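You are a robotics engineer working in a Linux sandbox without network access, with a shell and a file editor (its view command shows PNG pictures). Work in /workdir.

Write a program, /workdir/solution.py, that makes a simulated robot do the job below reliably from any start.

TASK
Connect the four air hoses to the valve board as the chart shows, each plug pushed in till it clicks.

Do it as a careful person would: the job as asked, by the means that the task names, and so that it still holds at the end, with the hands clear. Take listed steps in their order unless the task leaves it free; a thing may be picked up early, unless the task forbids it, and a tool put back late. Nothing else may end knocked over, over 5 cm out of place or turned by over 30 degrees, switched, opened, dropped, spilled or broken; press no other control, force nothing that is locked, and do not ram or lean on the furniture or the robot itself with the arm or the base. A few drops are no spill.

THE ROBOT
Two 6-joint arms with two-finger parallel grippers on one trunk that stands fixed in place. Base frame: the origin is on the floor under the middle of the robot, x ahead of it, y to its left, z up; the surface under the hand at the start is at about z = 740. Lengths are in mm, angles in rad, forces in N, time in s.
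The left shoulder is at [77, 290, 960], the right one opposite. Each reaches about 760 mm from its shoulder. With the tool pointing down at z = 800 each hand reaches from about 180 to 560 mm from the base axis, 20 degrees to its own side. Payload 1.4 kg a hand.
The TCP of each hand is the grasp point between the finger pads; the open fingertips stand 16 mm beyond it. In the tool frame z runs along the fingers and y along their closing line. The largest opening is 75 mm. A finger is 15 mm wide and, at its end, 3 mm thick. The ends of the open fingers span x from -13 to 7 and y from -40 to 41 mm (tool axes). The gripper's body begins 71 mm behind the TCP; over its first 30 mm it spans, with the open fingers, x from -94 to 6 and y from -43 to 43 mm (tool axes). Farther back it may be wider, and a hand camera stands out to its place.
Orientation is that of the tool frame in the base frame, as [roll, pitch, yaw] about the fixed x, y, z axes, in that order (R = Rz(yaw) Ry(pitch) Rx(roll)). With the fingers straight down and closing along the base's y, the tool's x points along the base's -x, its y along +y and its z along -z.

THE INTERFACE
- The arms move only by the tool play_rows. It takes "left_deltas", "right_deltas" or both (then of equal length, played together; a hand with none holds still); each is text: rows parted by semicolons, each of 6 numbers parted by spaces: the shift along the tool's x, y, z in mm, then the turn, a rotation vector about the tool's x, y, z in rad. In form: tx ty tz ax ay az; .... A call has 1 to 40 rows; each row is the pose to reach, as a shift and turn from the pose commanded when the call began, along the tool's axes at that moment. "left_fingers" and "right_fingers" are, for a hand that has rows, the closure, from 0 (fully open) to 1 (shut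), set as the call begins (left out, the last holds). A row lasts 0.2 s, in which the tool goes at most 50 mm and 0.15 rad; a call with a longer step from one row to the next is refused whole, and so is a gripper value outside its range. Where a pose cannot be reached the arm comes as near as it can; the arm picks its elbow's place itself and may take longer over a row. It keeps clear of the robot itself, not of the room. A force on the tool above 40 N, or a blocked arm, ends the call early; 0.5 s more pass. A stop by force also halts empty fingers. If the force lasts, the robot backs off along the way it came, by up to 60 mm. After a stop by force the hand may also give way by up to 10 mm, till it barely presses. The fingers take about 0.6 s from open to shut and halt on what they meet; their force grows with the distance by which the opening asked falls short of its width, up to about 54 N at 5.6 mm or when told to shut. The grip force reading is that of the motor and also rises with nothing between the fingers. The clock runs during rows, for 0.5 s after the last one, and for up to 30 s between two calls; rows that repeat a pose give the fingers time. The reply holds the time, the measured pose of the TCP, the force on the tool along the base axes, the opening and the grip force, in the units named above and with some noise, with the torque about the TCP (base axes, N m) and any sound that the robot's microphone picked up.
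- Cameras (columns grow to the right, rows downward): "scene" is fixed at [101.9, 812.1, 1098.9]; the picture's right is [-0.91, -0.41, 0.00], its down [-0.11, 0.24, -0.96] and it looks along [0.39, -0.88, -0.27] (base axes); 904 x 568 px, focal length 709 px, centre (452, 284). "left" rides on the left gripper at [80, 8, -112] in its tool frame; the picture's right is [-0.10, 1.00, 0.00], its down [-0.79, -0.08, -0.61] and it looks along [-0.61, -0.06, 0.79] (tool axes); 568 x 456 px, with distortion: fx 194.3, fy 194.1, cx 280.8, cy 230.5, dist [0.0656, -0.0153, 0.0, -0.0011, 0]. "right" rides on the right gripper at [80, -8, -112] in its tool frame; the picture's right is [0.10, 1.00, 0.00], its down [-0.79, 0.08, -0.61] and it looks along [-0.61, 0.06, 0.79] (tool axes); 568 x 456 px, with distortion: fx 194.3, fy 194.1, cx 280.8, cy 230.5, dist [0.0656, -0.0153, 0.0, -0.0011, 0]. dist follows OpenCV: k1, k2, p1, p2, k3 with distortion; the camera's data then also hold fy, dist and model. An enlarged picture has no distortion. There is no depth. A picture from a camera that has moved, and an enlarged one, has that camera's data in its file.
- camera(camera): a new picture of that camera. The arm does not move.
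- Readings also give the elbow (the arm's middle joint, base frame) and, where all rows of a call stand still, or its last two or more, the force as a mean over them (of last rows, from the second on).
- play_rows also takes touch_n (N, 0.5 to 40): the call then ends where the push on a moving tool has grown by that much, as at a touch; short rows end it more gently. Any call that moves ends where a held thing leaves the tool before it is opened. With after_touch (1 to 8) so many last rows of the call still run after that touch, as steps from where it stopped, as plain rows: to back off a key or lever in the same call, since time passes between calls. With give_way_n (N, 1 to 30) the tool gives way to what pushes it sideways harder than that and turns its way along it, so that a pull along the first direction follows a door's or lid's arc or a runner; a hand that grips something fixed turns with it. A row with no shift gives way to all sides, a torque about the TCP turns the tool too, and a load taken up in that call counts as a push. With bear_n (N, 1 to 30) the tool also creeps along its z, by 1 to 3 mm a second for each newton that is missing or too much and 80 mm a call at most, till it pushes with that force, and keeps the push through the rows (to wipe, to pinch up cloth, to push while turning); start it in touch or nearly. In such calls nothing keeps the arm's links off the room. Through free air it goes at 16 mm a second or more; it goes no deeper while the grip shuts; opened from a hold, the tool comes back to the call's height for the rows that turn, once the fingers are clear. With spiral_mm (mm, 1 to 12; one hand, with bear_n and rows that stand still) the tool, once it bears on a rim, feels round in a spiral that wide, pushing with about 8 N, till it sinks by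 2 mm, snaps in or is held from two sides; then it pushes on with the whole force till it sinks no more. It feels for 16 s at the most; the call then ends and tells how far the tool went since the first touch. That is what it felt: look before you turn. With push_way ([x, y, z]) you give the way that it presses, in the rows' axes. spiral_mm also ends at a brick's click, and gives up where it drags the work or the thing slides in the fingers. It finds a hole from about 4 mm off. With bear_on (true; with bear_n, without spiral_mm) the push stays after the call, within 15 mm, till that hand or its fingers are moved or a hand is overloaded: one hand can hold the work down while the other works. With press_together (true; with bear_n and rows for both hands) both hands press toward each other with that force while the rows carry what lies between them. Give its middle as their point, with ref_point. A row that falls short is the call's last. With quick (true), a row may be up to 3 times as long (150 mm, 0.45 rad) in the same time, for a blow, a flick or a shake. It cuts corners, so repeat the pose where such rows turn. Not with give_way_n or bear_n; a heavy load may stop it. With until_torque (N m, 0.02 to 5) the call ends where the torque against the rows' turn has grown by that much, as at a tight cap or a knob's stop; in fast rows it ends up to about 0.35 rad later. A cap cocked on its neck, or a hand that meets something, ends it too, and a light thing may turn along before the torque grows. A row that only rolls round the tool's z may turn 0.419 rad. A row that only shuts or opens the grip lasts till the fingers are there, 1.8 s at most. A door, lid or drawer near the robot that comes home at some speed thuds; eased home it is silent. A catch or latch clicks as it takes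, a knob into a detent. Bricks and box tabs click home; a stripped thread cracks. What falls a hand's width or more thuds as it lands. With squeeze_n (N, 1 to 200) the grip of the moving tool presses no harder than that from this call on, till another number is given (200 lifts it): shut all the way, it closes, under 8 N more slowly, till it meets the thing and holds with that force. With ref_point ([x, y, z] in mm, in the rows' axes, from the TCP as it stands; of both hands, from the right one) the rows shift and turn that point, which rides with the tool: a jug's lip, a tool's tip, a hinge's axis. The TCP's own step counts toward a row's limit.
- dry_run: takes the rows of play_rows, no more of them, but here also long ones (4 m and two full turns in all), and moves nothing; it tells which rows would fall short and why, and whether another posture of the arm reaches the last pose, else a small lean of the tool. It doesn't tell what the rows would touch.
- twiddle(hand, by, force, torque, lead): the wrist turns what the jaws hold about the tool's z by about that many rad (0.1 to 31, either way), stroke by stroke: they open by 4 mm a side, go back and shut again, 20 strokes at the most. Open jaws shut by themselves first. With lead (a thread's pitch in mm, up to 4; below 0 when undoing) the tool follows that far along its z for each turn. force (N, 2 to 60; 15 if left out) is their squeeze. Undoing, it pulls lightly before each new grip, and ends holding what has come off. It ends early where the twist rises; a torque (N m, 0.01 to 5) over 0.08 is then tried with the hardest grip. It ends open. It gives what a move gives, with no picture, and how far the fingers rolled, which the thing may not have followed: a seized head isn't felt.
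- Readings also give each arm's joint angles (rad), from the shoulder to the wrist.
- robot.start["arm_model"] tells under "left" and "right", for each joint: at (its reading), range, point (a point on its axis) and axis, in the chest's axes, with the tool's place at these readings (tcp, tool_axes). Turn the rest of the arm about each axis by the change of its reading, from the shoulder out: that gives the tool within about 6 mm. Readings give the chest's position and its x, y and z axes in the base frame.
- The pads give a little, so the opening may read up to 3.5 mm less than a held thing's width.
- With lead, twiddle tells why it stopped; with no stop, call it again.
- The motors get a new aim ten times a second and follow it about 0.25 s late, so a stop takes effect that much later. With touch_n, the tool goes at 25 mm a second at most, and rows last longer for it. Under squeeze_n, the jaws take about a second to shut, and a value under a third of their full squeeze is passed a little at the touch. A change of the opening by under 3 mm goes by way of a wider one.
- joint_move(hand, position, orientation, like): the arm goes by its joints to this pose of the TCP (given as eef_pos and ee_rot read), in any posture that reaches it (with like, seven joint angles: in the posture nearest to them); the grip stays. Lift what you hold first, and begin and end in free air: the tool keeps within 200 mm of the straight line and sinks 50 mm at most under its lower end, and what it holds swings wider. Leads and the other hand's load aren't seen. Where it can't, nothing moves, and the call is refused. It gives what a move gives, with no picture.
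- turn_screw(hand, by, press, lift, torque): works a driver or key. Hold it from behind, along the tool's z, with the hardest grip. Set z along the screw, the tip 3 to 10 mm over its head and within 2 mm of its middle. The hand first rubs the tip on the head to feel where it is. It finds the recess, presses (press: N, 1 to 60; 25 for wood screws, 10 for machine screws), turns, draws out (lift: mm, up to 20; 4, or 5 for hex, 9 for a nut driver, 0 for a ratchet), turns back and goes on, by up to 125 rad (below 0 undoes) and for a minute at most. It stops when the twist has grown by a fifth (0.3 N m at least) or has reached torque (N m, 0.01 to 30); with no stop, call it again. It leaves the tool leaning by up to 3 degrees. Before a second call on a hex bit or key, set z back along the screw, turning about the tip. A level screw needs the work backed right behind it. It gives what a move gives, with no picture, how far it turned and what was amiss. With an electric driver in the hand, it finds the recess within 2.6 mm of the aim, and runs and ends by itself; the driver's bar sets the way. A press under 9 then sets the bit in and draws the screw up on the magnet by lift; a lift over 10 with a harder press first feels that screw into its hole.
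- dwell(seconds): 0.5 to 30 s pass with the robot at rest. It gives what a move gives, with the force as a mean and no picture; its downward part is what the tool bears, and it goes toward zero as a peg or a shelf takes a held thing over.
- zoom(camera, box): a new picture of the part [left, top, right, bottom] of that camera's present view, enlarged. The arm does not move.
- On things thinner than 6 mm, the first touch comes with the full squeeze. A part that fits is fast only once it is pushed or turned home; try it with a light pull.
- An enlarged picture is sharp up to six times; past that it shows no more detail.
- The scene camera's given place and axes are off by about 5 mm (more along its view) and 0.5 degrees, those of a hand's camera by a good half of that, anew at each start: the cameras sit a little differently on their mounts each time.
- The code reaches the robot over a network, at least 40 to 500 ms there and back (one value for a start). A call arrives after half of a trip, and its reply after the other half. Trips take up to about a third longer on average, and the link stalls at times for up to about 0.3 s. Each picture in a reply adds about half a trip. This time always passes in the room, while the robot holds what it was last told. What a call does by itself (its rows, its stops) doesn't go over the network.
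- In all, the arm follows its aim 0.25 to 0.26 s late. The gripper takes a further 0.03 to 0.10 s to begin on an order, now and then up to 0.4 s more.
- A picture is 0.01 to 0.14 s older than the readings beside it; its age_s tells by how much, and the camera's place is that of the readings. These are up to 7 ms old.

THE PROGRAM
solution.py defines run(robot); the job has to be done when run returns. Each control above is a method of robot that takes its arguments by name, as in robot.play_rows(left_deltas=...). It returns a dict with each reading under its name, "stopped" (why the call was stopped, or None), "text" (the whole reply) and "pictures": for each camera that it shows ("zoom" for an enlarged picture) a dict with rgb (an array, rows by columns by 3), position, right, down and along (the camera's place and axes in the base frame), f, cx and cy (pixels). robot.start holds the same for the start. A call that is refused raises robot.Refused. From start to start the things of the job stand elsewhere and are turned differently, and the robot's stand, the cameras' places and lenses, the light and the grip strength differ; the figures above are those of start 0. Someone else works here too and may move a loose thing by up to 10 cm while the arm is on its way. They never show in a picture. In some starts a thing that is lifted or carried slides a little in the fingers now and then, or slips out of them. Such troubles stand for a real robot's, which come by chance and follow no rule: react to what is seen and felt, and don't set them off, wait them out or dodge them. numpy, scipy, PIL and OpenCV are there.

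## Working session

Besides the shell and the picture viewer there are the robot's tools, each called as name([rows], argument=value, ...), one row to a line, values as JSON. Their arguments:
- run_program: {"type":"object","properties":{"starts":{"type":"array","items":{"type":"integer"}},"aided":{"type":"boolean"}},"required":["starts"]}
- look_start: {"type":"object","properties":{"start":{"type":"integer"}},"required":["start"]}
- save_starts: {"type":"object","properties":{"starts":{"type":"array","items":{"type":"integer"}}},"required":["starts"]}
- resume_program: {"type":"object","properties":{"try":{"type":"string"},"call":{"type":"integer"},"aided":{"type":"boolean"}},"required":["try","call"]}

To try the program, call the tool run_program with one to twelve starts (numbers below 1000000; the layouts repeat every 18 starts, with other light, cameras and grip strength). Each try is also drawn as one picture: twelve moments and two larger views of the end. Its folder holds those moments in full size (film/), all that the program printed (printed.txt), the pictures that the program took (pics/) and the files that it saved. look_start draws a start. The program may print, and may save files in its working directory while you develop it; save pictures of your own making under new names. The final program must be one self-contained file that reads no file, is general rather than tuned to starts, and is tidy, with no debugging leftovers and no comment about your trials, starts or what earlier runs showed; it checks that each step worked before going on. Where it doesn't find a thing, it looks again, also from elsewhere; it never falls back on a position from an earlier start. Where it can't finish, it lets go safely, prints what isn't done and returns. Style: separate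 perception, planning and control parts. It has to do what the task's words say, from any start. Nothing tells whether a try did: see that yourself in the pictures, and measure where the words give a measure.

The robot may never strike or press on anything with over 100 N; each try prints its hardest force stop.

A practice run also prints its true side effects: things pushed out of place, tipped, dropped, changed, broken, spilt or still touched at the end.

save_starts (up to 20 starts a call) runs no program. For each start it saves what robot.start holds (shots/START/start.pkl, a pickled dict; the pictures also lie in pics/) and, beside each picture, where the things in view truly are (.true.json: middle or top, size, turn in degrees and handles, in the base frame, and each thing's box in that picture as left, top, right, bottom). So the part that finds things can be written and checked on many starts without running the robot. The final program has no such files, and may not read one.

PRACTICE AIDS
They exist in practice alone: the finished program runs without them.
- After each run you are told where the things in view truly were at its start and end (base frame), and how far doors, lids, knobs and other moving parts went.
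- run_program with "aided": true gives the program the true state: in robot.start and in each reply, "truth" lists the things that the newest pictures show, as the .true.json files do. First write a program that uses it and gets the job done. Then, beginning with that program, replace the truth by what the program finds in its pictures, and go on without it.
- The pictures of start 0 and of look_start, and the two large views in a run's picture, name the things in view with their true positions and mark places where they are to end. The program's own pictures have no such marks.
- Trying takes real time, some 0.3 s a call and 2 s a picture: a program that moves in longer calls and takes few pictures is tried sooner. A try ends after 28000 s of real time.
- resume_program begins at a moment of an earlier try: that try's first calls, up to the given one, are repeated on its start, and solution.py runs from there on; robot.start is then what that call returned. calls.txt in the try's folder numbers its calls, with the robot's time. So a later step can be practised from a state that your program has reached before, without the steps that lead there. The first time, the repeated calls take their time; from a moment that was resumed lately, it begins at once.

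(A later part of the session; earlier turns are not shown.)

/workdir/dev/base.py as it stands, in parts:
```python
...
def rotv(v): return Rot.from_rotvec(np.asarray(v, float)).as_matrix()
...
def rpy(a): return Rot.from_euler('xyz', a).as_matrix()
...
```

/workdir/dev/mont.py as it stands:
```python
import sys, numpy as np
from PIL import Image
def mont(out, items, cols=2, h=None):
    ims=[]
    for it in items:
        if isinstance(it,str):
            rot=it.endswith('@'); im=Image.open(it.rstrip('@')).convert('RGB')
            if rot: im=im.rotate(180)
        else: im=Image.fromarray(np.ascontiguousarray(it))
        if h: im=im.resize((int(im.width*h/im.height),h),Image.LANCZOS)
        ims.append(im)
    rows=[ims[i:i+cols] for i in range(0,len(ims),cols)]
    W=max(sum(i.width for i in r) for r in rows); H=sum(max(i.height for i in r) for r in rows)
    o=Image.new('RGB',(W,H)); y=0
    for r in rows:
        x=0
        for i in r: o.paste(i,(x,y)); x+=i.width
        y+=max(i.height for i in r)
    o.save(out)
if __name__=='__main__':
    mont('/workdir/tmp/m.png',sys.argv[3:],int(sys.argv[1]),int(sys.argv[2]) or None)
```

View /workdir/tmp/a.png

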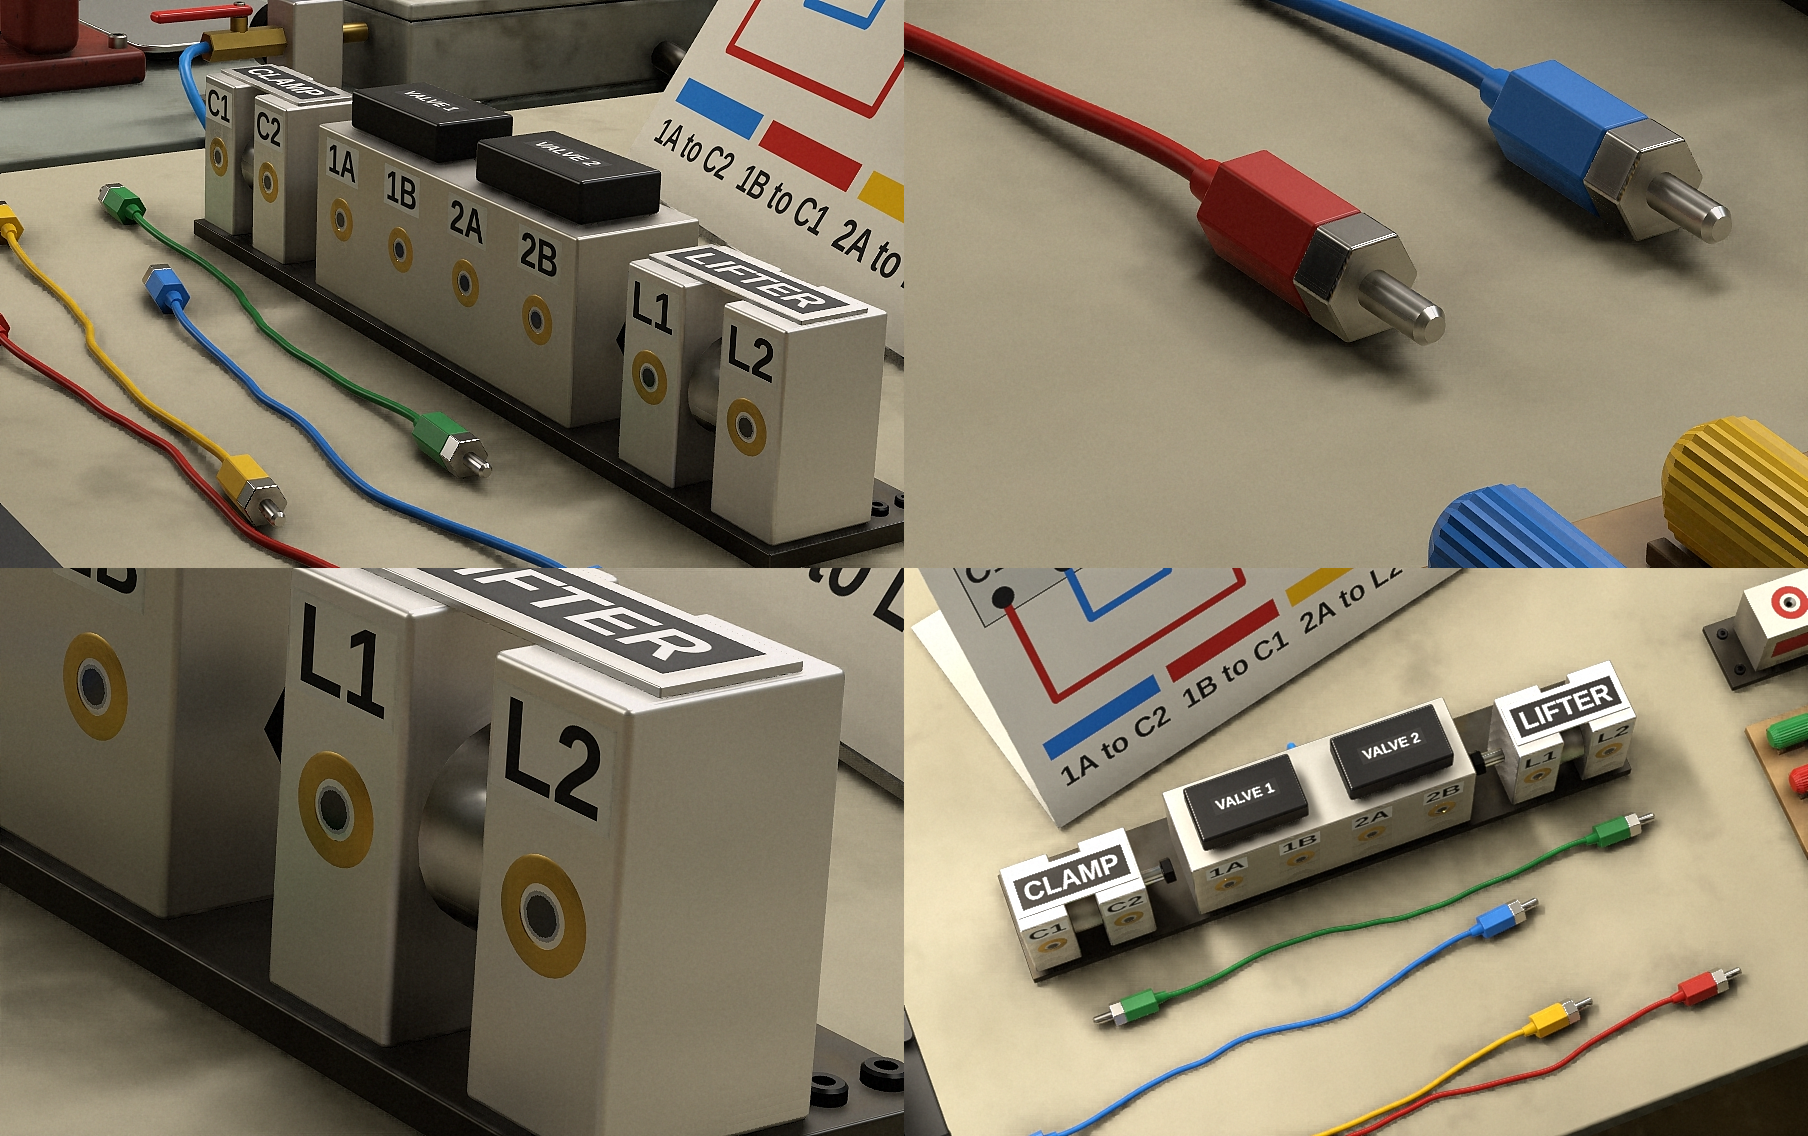

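View /workdir/tmp/m.png

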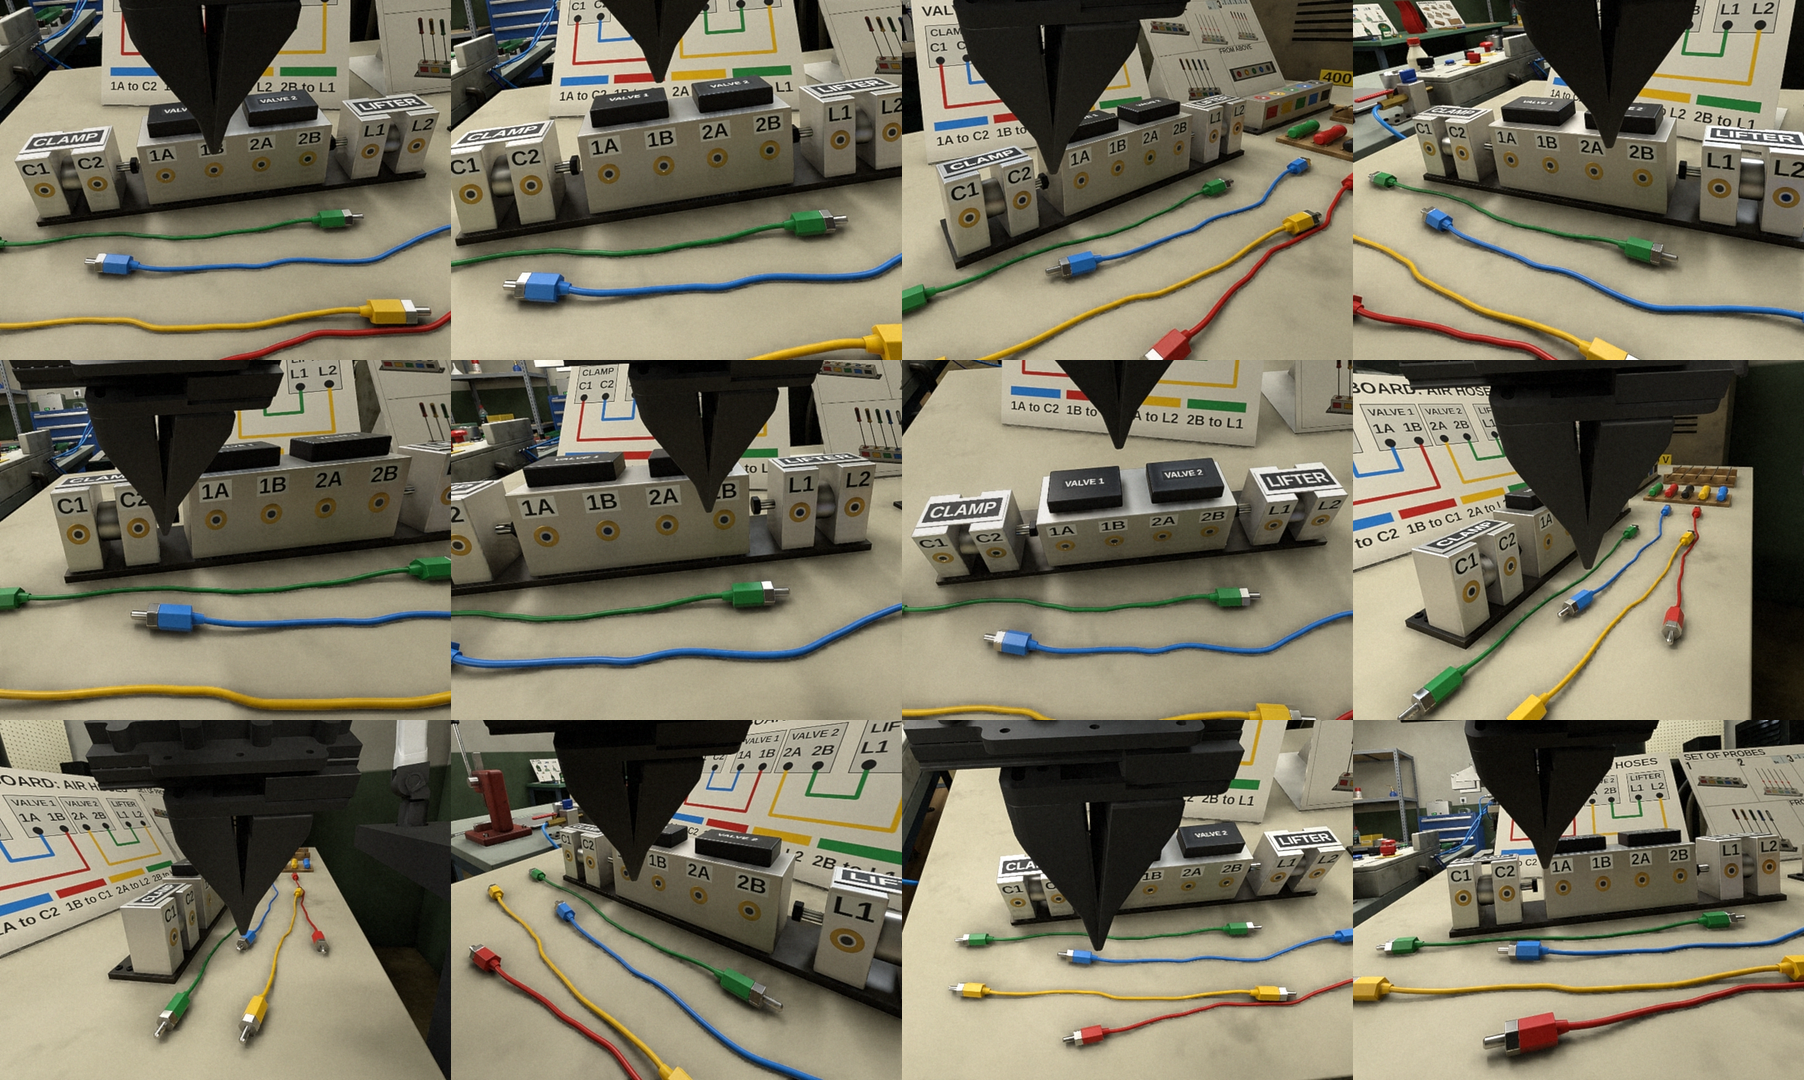

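```bash
cd /workdir/dev && cat > geo1.py <<'EOF'
from base import *
from scipy.optimize import least_squares
np.set_printoptions(precision=2,suppress=True,linewidth=200)
L=pickle.load(open('../runs/004_start10/log.pkl','rb'))
Z=[r['pictures']['zoom'] for t,r in L if t[0]=='zoom']
def ray(p,uv):
    A=np.array([p['right'],p['down'],p['along']]); return A.T@np.array([(uv[0]-p['cx'])/p['f'],(uv[1]-p['cy'])/p['f'],1])
def onz(p,uv,z):
    d=ray(p,uv); return p['position']+d*(z-p['position'][2])/d[2]
p=Z[0]
a=onz(p,(195,231),740); b=onz(p,(772,563),740); print(a,b,np.linalg.norm(a-b))
u=(a-b)/np.linalg.norm(a-b); n=np.array([u[1],-u[0],0])
for off in (0,4):
  o=(a+b)/2+n*off
  print('off',off)
  for name,uv in dict(C1=(218,156),C2=(267,181),A1=(341,219),B1=(400,250),A2=(464,283),B2=(537,320),L1=(650,376),L2=(746,426),vTL=(319,124),vTR=(578,238),vBR=(571,426),vBL=(316,288),lTL=(727,305),lTR=(790,336),lBR=(777,543),lBL=(712,503)).items():
    d=ray(p,uv); X=p['position']+d*((o-p['position'])@n)/(d@n); print(name,round((X-o)@u,1),round(X[2],1),end=' | ')
  print()
p=Z[1]
for name,uv,z in [('topRL',(1240-904,170),755),('topRR',(1265-904,151),755),('topFL',(1325-904,222),755),('topFR',(1363-904,212),755),('nutFL',(1358-904,250),755),('nutFR',(1398-904,237),755),('tip',(1435-904,328),747.5),('pinroot',(1375-904,288),747.5),('collar',(1197-904,175),747.5)]:
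    print(name,onz(p,uv,z))
EOF
python3 geo1.py
```

```text
[475.82 236.39 740.  ] [ 479.16 -201.32  740.  ] 437.729120774062
off 0
C1 193.1 787.0 | C2 141.3 786.7 | A1 70.9 786.1 | B1 20.5 785.3 | A2 -29.2 784.9 | B2 -80.5 784.7 | L1 -150.3 784.9 | L2 -202.2 784.1 | vTL 92.0 826.5 | vTR -104.5 825.3 | vBR -104.9 748.7 | vBL 92.7 746.2 | lTL -189.2 824.3 | lTR -220.6 823.0 | lBR -220.6 748.2 | lBL -187.2 749.5 | 
off 4
C1 200.7 784.7 | C2 148.5 784.4 | A1 77.5 783.8 | B1 26.7 783.0 | A2 -23.4 782.6 | B2 -75.1 782.3 | L1 -145.5 782.5 | L2 -197.8 781.8 | vTL 98.8 824.5 | vTR -99.3 823.3 | vBR -99.8 746.1 | vBL 99.5 743.6 | lTL -184.7 822.3 | lTR -216.4 821.0 | lBR -216.5 745.6 | lBL -182.8 746.9 | 
topRL [ 341.57 -209.64  755.  ]
topRR [ 348.15 -206.3   755.  ]
topFL [ 343.73 -228.17  755.  ]
topFR [ 350.29 -228.12  755.  ]
nutFL [ 343.25 -237.    755.  ]
nutFR [ 350.48 -236.4   755.  ]
tip [ 348.39 -248.58  747.5 ]
pinroot [ 347.39 -235.63  747.5 ]
collar [ 343.25 -195.92  747.5 ]
```

```bash
cd /workdir/dev && cat > geo2.py <<'EOF'
from base import *
from scipy.optimize import least_squares
from scipy.sparse import lil_matrix
from mont import mont
np.set_printoptions(precision=2,suppress=True,linewidth=200)
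def rings(rgb):
    f=cv2.GaussianBlur(rgb.astype(np.float32),(0,0),0.6)
    g=(f[...,0]-f[...,2])/(f.sum(2)+30)
    out=[]
    for th in (0.14,0.18,0.22):
        m=((g>th)&(f[...,1]>0.62*f[...,0])&(f[...,1]<0.98*f[...,0])).astype(np.uint8)
        cs,hi=cv2.findContours(m,cv2.RETR_CCOMP,cv2.CHAIN_APPROX_NONE)
        for i,c in enumerate(cs):
            if hi[0][i][3]>=0 or hi[0][i][2]<0 or len(c)<16: continue
            e=cv2.fitEllipse(c); a=cv2.contourArea(c); ea=np.pi*e[1][0]*e[1][1]/4
            if not 0.93<a/ea<1.07 or e[1][0]<0.4*e[1][1]: continue
            if any(np.hypot(e[0][0]-o[0],e[0][1]-o[1])<5 for o in out): continue
            out.append((*e[0],max(e[1])))
    return np.array(sorted(out)).reshape(-1,3)
if __name__=='__main__':
  L=pickle.load(open('../runs/004_start10/log.pkl','rb'))
  Z=[r['pictures']['zoom'] for t,r in L if t[0]=='zoom']
  for p in Z:
    R=rings(p['rgb'])
    if len(R)==8:
        c=R[:,:2]-R[:,:2].mean(0); v=np.linalg.svd(c)[2]; t=c@v[0]
        # projective fit on 4 symmetric unknowns
        def res(x):
            y=np.array([-x[2],-x[1],-75,-x[0],x[0],75,x[1],x[2]]); return (x[3]*y+x[4])/(1+x[5]*y)-t
        s=least_squares(res,[25,145,195,(t[-1]-t[0])/390,0,0]); print(s.x[:3],s.fun,(c@v[1]), R[3,2]/abs(s.x[3]))
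EOF
python3 geo2.py
```

```text
[ 24.94 143.9  195.9 ] [ 0.03 -0.04 -0.04  0.06  0.06 -0.04 -0.04  0.02] [ 0.02 -0.04 -0.03  0.07 -0.04  0.04 -0.03  0.  ] 20.23759351029944
[ 24.97 143.95 195.99] [ 0.06 -0.11  0.    0.05  0.04  0.   -0.1   0.05] [ 0.14  0.01 -0.12 -0.02 -0.08 -0.05  0.04  0.09] 20.00878224461275
[ 24.89 144.79 197.95] [ 0.34 -0.58  0.02  0.2   0.18  0.01 -0.3   0.13] [ 1.21 -0.5  -0.6  -0.23 -0.19 -0.11  0.06  0.35] 24.046905940942448
[ 25.05 144.09 196.02] [ 0.01 -0.01 -0.04  0.05  0.05 -0.06 -0.03  0.02] [ 0.07 -0.04 -0.04 -0.03  0.01  0.    0.03  0.01] 22.53645382591422
[ 24.97 143.89 195.91] [ 0.02 -0.03 -0.01  0.03  0.03 -0.01 -0.03  0.02] [-0.01 -0.02  0.02  0.    0.02  0.04 -0.05  0.  ] 20.17223528760564
[ 24.95 143.9  196.01] [ 0.05 -0.1  -0.01  0.05  0.05 -0.01 -0.08  0.04] [ 0.11 -0.12 -0.03  0.01 -0.1   0.14  0.04 -0.06] 21.45282545204468
[ 24.97 144.2  196.33] [ 0.06 -0.09 -0.09  0.11  0.11 -0.08 -0.08  0.05] [ 0.16 -0.01 -0.19 -0.07  0.1  -0.1   0.1   0.01] 20.355380227984842
[ 24.94 144.07 196.16] [ 0.04 -0.08  0.03  0.01  0.01  0.03 -0.08  0.04] [ 0.02 -0.   -0.06 -0.05  0.19 -0.07 -0.01 -0.01] 21.5699940803873
[ 25.11 143.75 195.7 ] [-0.01  0.03 -0.06  0.04  0.05 -0.09  0.05 -0.02] [ 0.15 -0.39  0.11  0.07  0.11  0.24 -0.2  -0.09] 26.253466039864936
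[ 22.74 121.97 196.51] [-0.15 -1.1   3.91 -2.56 -2.41  3.21 -0.8  -0.09] [ 43.98 -22.37 -18.46 -12.42  -7.49  -2.08   4.23  14.61] 21.83082859635325
[ 25.04 143.82 195.78] [ 0.02 -0.02 -0.04  0.05  0.05 -0.04 -0.03  0.02] [-0.04 -0.13  0.15  0.02  0.01  0.12 -0.04 -0.1 ] 22.225734001862378
[ 24.89 144.09 196.08] [ 0.05 -0.09 -0.02  0.06  0.06 -0.02 -0.09  0.05] [-0.   -0.03  0.01 -0.04  0.05  0.08 -0.   -0.06] 21.499313757899397
```

```bash
cd /workdir/dev && cat > geo3.py <<'EOF'
from geo2 import *
Y=np.array([196,144,75,25,-25,-75,-144,-196.])
def proj(p,X):
    A=np.array([p['right'],p['down'],p['along']]); v=(X-p['position'])@A.T
    return v[...,:2]/v[...,2:]*p['f']+[p['cx'],p['cy']]
def W(b,X): return X@rotv([0,0,b[3]]).T+b[:3]
L=pickle.load(open('../runs/004_start10/log.pkl','rb'))
Z=[r['pictures']['zoom'] for t,r in L if t[0]=='zoom']
p=Z[0]
R=rings(p['rgb']); print(R)
R=np.array([(218,156),(267,181),(341,219),(400,250),(464,283),(537,320),(650,376),(746,426)],float)
P=np.c_[0*Y,Y,0*Y]
s=least_squares(lambda b:(proj(p,W(b,P))-R).ravel(),[480,0,784,0]); print(s.x,s.fun)
b=s.x
def onz(p,uv,z):
    A=np.array([p['right'],p['down'],p['along']]);d=A.T@np.array([(uv[0]-p['cx'])/p['f'],(uv[1]-p['cy'])/p['f'],1]); return p['position']+d*(z-p['position'][2])/d[2]
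def rect(p,b,y0,y1,k=8):
    yy,zz=np.meshgrid(np.arange(y0,y1,-1/k),np.arange(50,-50,-1/k))
    uv=proj(p,W(b,np.stack([0*yy,yy,zz],-1))).astype(np.float32)
    im=cv2.remap(p['rgb'],uv[...,0],uv[...,1],cv2.INTER_CUBIC)
    for z in range(-50,51,10): cv2.line(im,(0,(50-z)*k),(im.shape[1],(50-z)*k),(255,0,0) if z else (0,255,0),1)
    for y in range(y1,y0+1,10): cv2.line(im,((y0-y)*k,0),((y0-y)*k,im.shape[0]),(255,0,0),1)
    return im
mont('../tmp/m.png',[rect(p,b,220,-220,4),rect(p,b,0,-220,8)],1)
EOF
python3 geo3.py
```

```text
[[218.52 156.39  39.06]
 [268.16 181.91  40.76]
 [341.19 219.1   44.98]
 [354.9   31.47  29.66]
 [400.15 249.26  47.  ]
 [465.04 282.51  49.28]
 [536.83 319.47  51.84]
 [649.13 376.99  55.73]
 [746.3  426.74  59.69]]
[466.05  -4.08 792.09  -0.  ] [ 0.38  0.88  0.71  1.02 -0.47  0.14 -0.59 -0.85  0.32 -0.77 -0.77 -1.11 -0.77  0.48  1.18  0.4 ]
```

View /workdir/tmp/m.png

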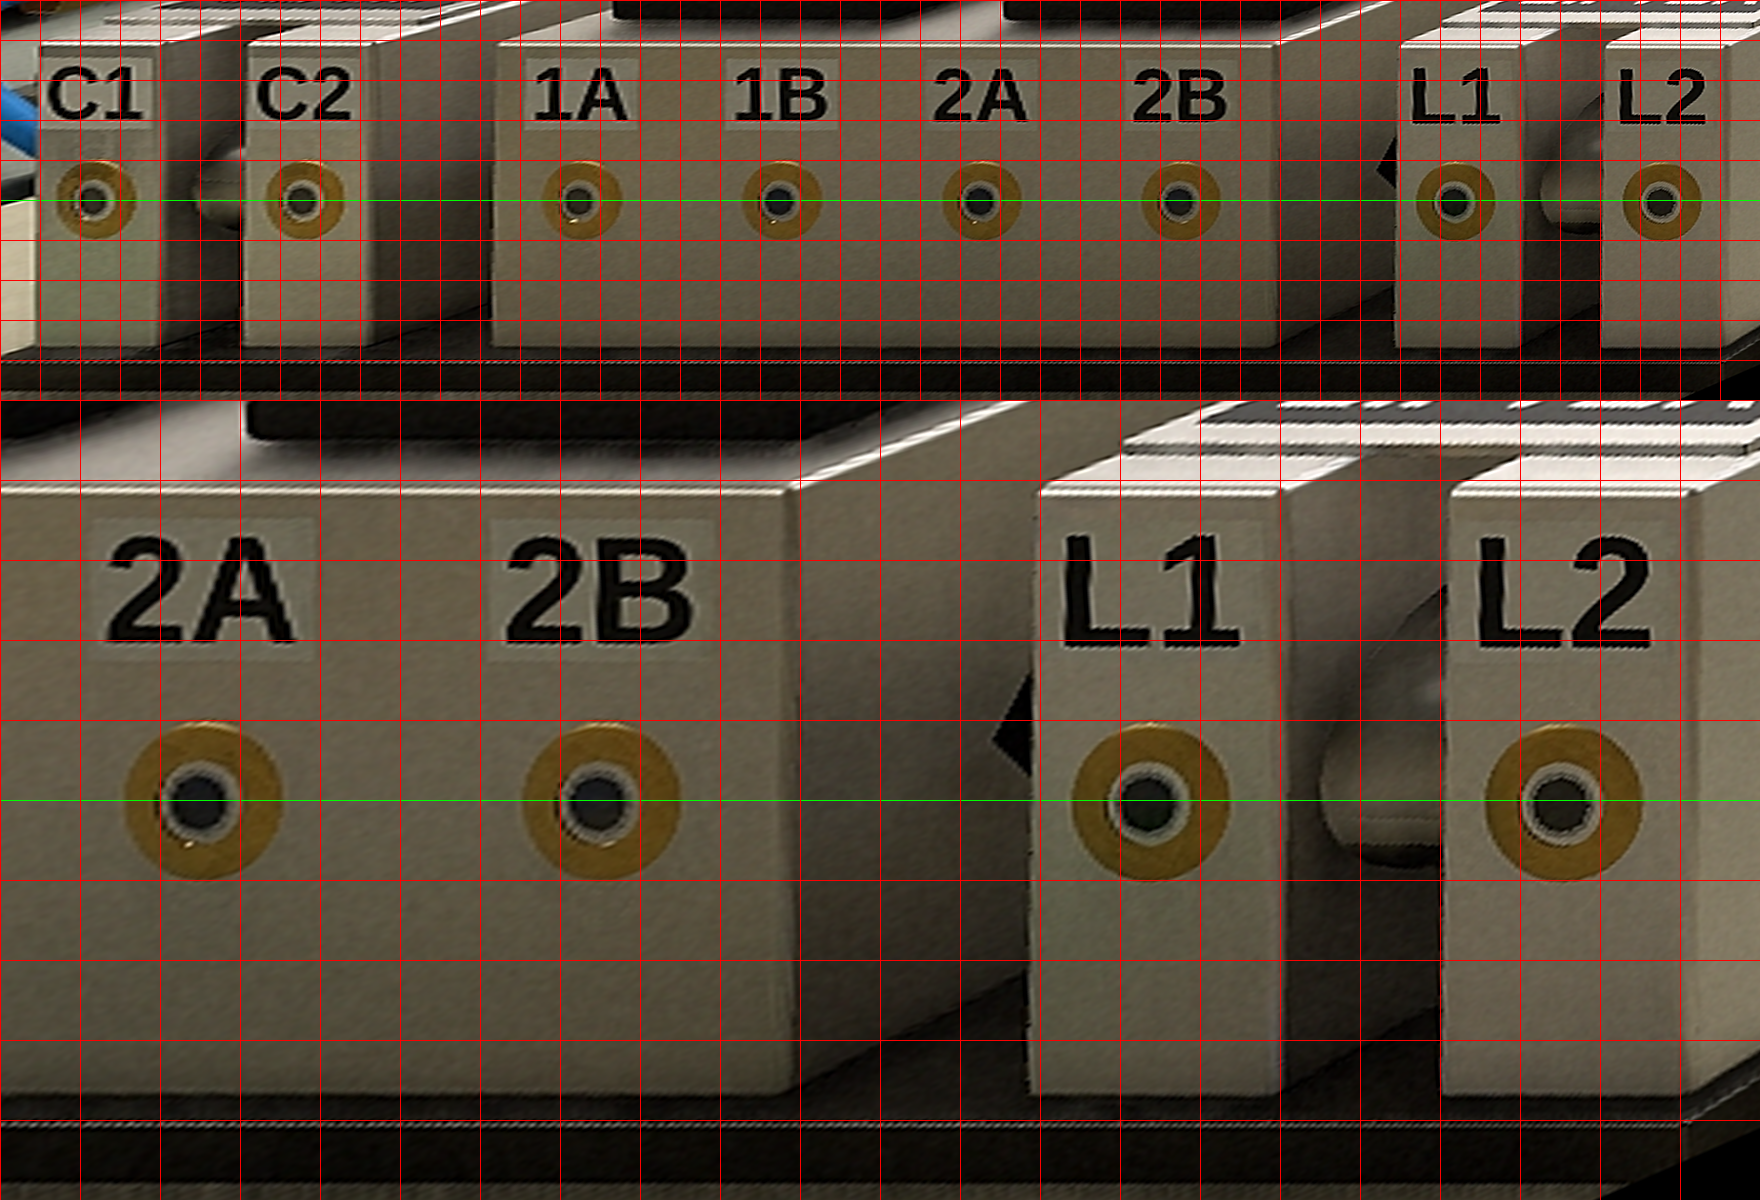

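```bash
cd /workdir/dev && cat > geo4.py <<'EOF'
exec(open('geo3.py').read().split("L=pickle")[0])
L=pickle.load(open('../runs/004_start13/log.pkl','rb'))
Z=[r['pictures']['zoom'] for t,r in L if t[0]=='zoom']
p=Z[0]
def top(p,z,k=4):
    yy,xx=np.meshgrid(np.arange(230,-230,-1/k),np.arange(560,400,-1/k))
    uv=proj(p,np.stack([xx,yy,0*yy+z],-1)).astype(np.float32)
    im=cv2.remap(p['rgb'],uv[...,0],uv[...,1],cv2.INTER_CUBIC)
    for x in range(400,561,20): cv2.line(im,(0,(560-x)*k),(im.shape[1],(560-x)*k),(255,0,0),1)
    for y in range(-220,221,20): cv2.line(im,((230-y)*k,0),((230-y)*k,im.shape[0]),(255,0,0) if y else (0,0,255),1)
    return im
mont('../tmp/m.png',[top(p,747.5),top(p,825)],1)
def onz(p,uv,z):
    A=np.array([p['right'],p['down'],p['along']]);d=A.T@np.array([(uv[0]-p['cx'])/p['f'],(uv[1]-p['cy'])/p['f'],1]); return p['position']+d*(z-p['position'][2])/d[2]
for uv in [(1053,946),(1609,751),(1094,1021),(1654,817)]: print(onz(p,(uv[0]-904,uv[1]-568),785),onz(p,(uv[0]-904,uv[1]-568),747.5))
EOF
python3 geo4.py
```

```text
[488.37 208.91 785.  ] [503.33 209.66 747.5 ]
[ 488.71 -184.23  785.  ] [ 503.68 -194.52  747.5 ]
[430.13 199.73 785.  ] [443.45 200.22 747.5 ]
[ 433.32 -193.18  785.  ] [ 446.73 -203.72  747.5 ]
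```

View /workdir/tmp/m.png

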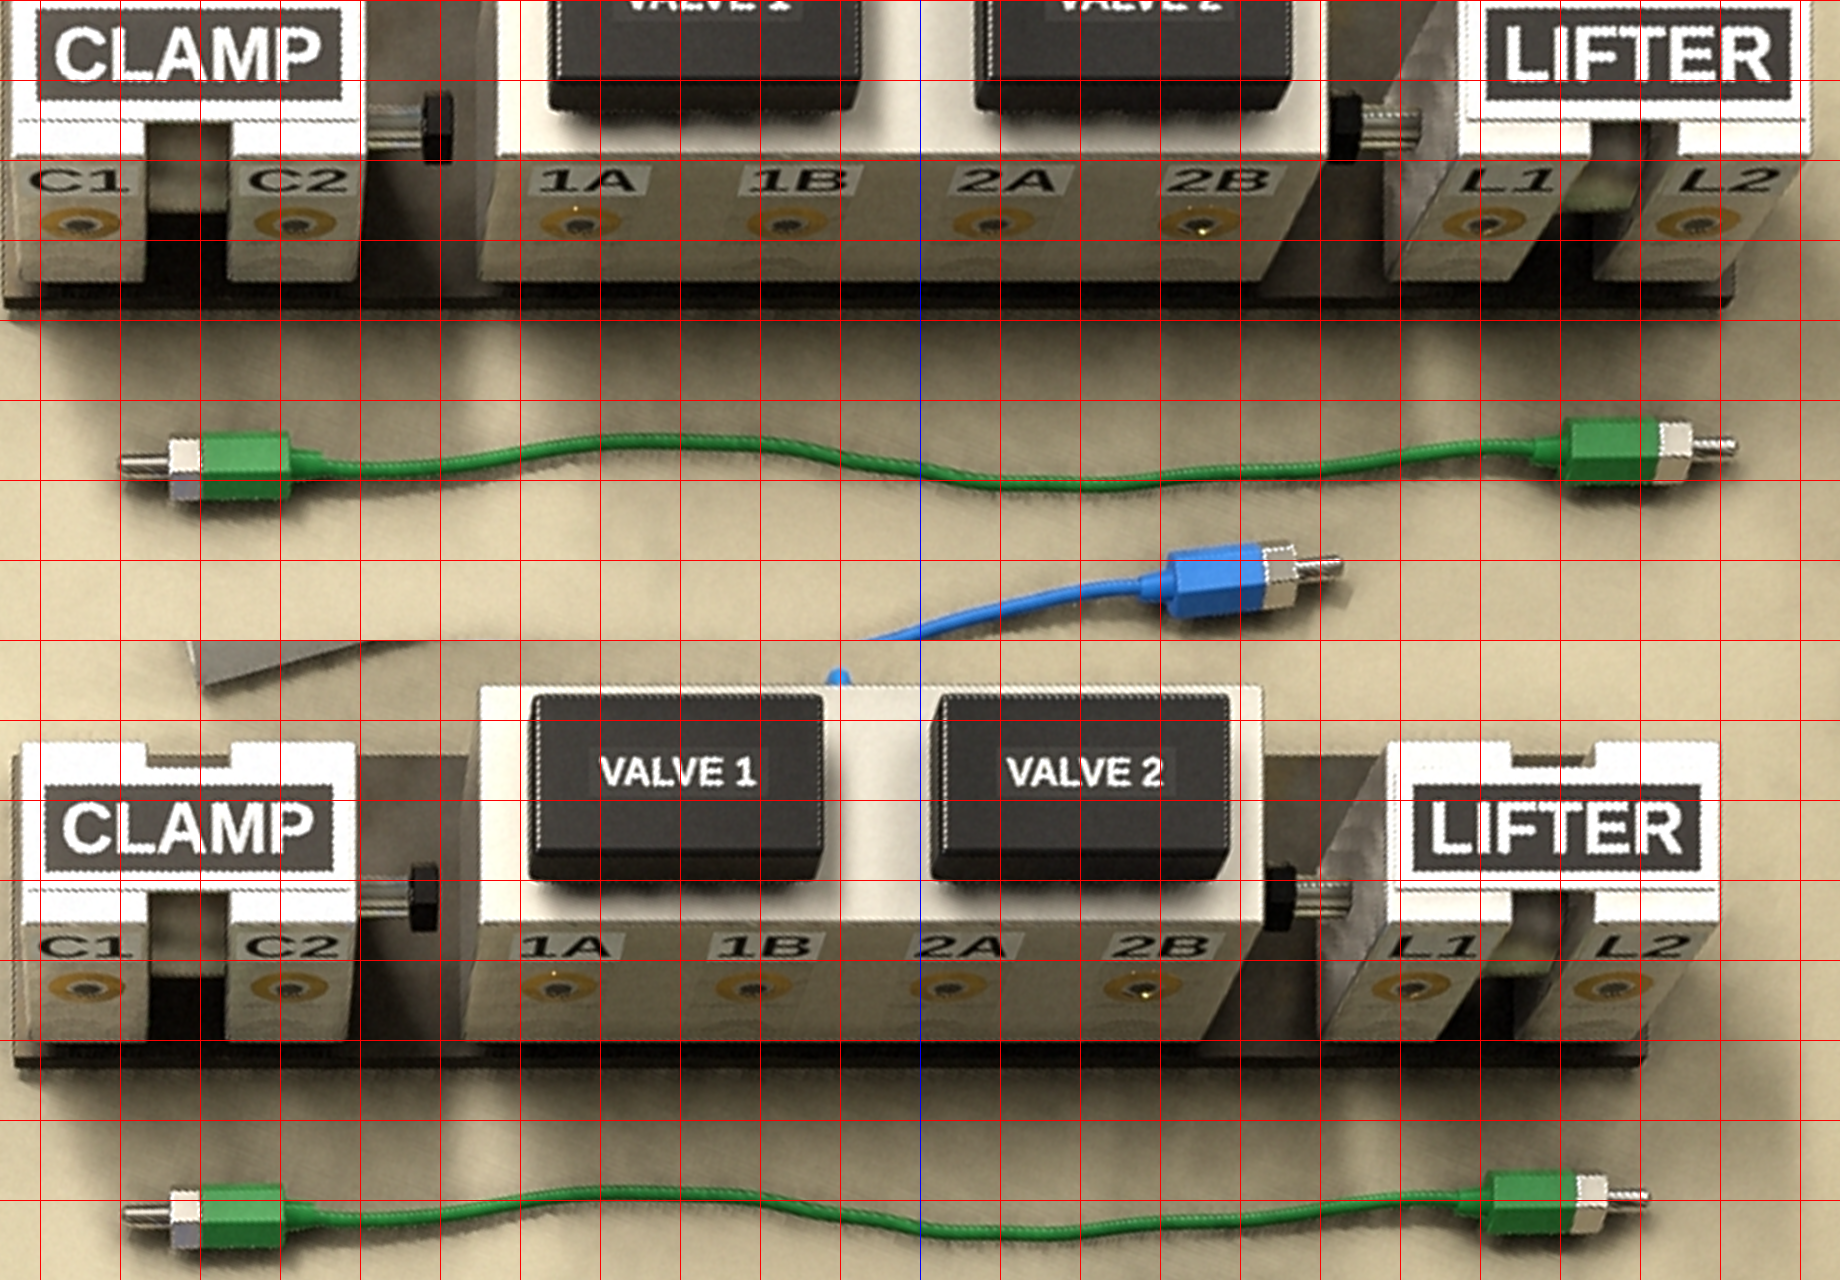

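```bash
cd /workdir/dev && cat > glyph.py <<'EOF'
exec(open('geo3.py').read().split("L=pickle")[0])
# high-resolution average of the labels, from near-frontal hand views (pose from rings + plate edge later; here rings + prior pitch)
L=pickle.load(open('../runs/004_start10/log.pkl','rb'))
Z=[r['pictures']['zoom'] for t,r in L if t[0]=='zoom']
p=Z[0]
R=rings(p['rgb']); R=R[R[:,1]>100][:,:2]
P=np.c_[0*Y,Y,0*Y]
s=least_squares(lambda b:(proj(p,W(b,P))-R).ravel(),[480,0,784,0]); b=s.x; print(b,s.fun)
k=14; ims=[]
for y0 in Y:
    yy,zz=np.meshgrid(np.arange(y0+15,y0-15,-1/k)[:420],np.arange(37,15,-1/k))
    uv=proj(p,W(b,np.stack([0*yy,yy,zz],-1))).astype(np.float32)
    im=cv2.remap(p['rgb'],uv[...,0],uv[...,1],cv2.INTER_CUBIC)
    for z in range(20,36,5): cv2.line(im,(0,(37-z)*k),(im.shape[1],(37-z)*k),(255,0,0),1)
    for y in range(-10,11,5): cv2.line(im,((15+y)*k,0),((15+y)*k,im.shape[0]),(255,0,0) if y else (0,255,0),1)
    ims.append(im)
mont('../tmp/m.png',ims,4)
# finger outline
L=pickle.load(open('../runs/003_start0/log.pkl','rb'))
t,r=[x for x in L if x[0][0]=='zoom'][3]; p=r['pictures']['zoom']
prev=[x for x in L[:13] if x[0][0]=='go'][-1][1]
Rt=rpy(prev['left_ee_rot']); pt=np.array(prev['left_eef_pos'])
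A=np.array([p['right'],p['down'],p['along']])
for uv in [(843,764),(859,764),(808,670),(893,665),(650,480),(1035,458)]:
    u=567-(uv[0]-568); v=p['rgb'].shape[0]-1-(uv[1]-456)
    d=Rt.T@A.T@np.array([(u-p['cx'])/p['f'],(v-p['cy'])/p['f'],1]); c=Rt.T@(p['position']-pt)
    print(c+d*(7-c[0])/d[0])
print(c,A@Rt)
EOF
python3 glyph.py
```

```text
[465.87  -4.58 792.2   -0.  ] [ 0.64  0.45  0.21  0.11 -0.17  0.09 -0.37 -0.01 -0.49 -0.13 -0.5  -0.36  0.02 -0.16  0.66  0.13]
[ 7.    2.63 12.51]
[ 7.   -0.33 13.  ]
[  7.    7.8 -16.4]
[  7.    -5.37 -16.  ]
[  7.    24.19 -53.97]
[  7.   -20.59 -53.72]
[  79.96    8.42 -110.83] [[-0.1   1.    0.  ]
 [-0.79 -0.08 -0.61]
 [-0.61 -0.06  0.79]]
```

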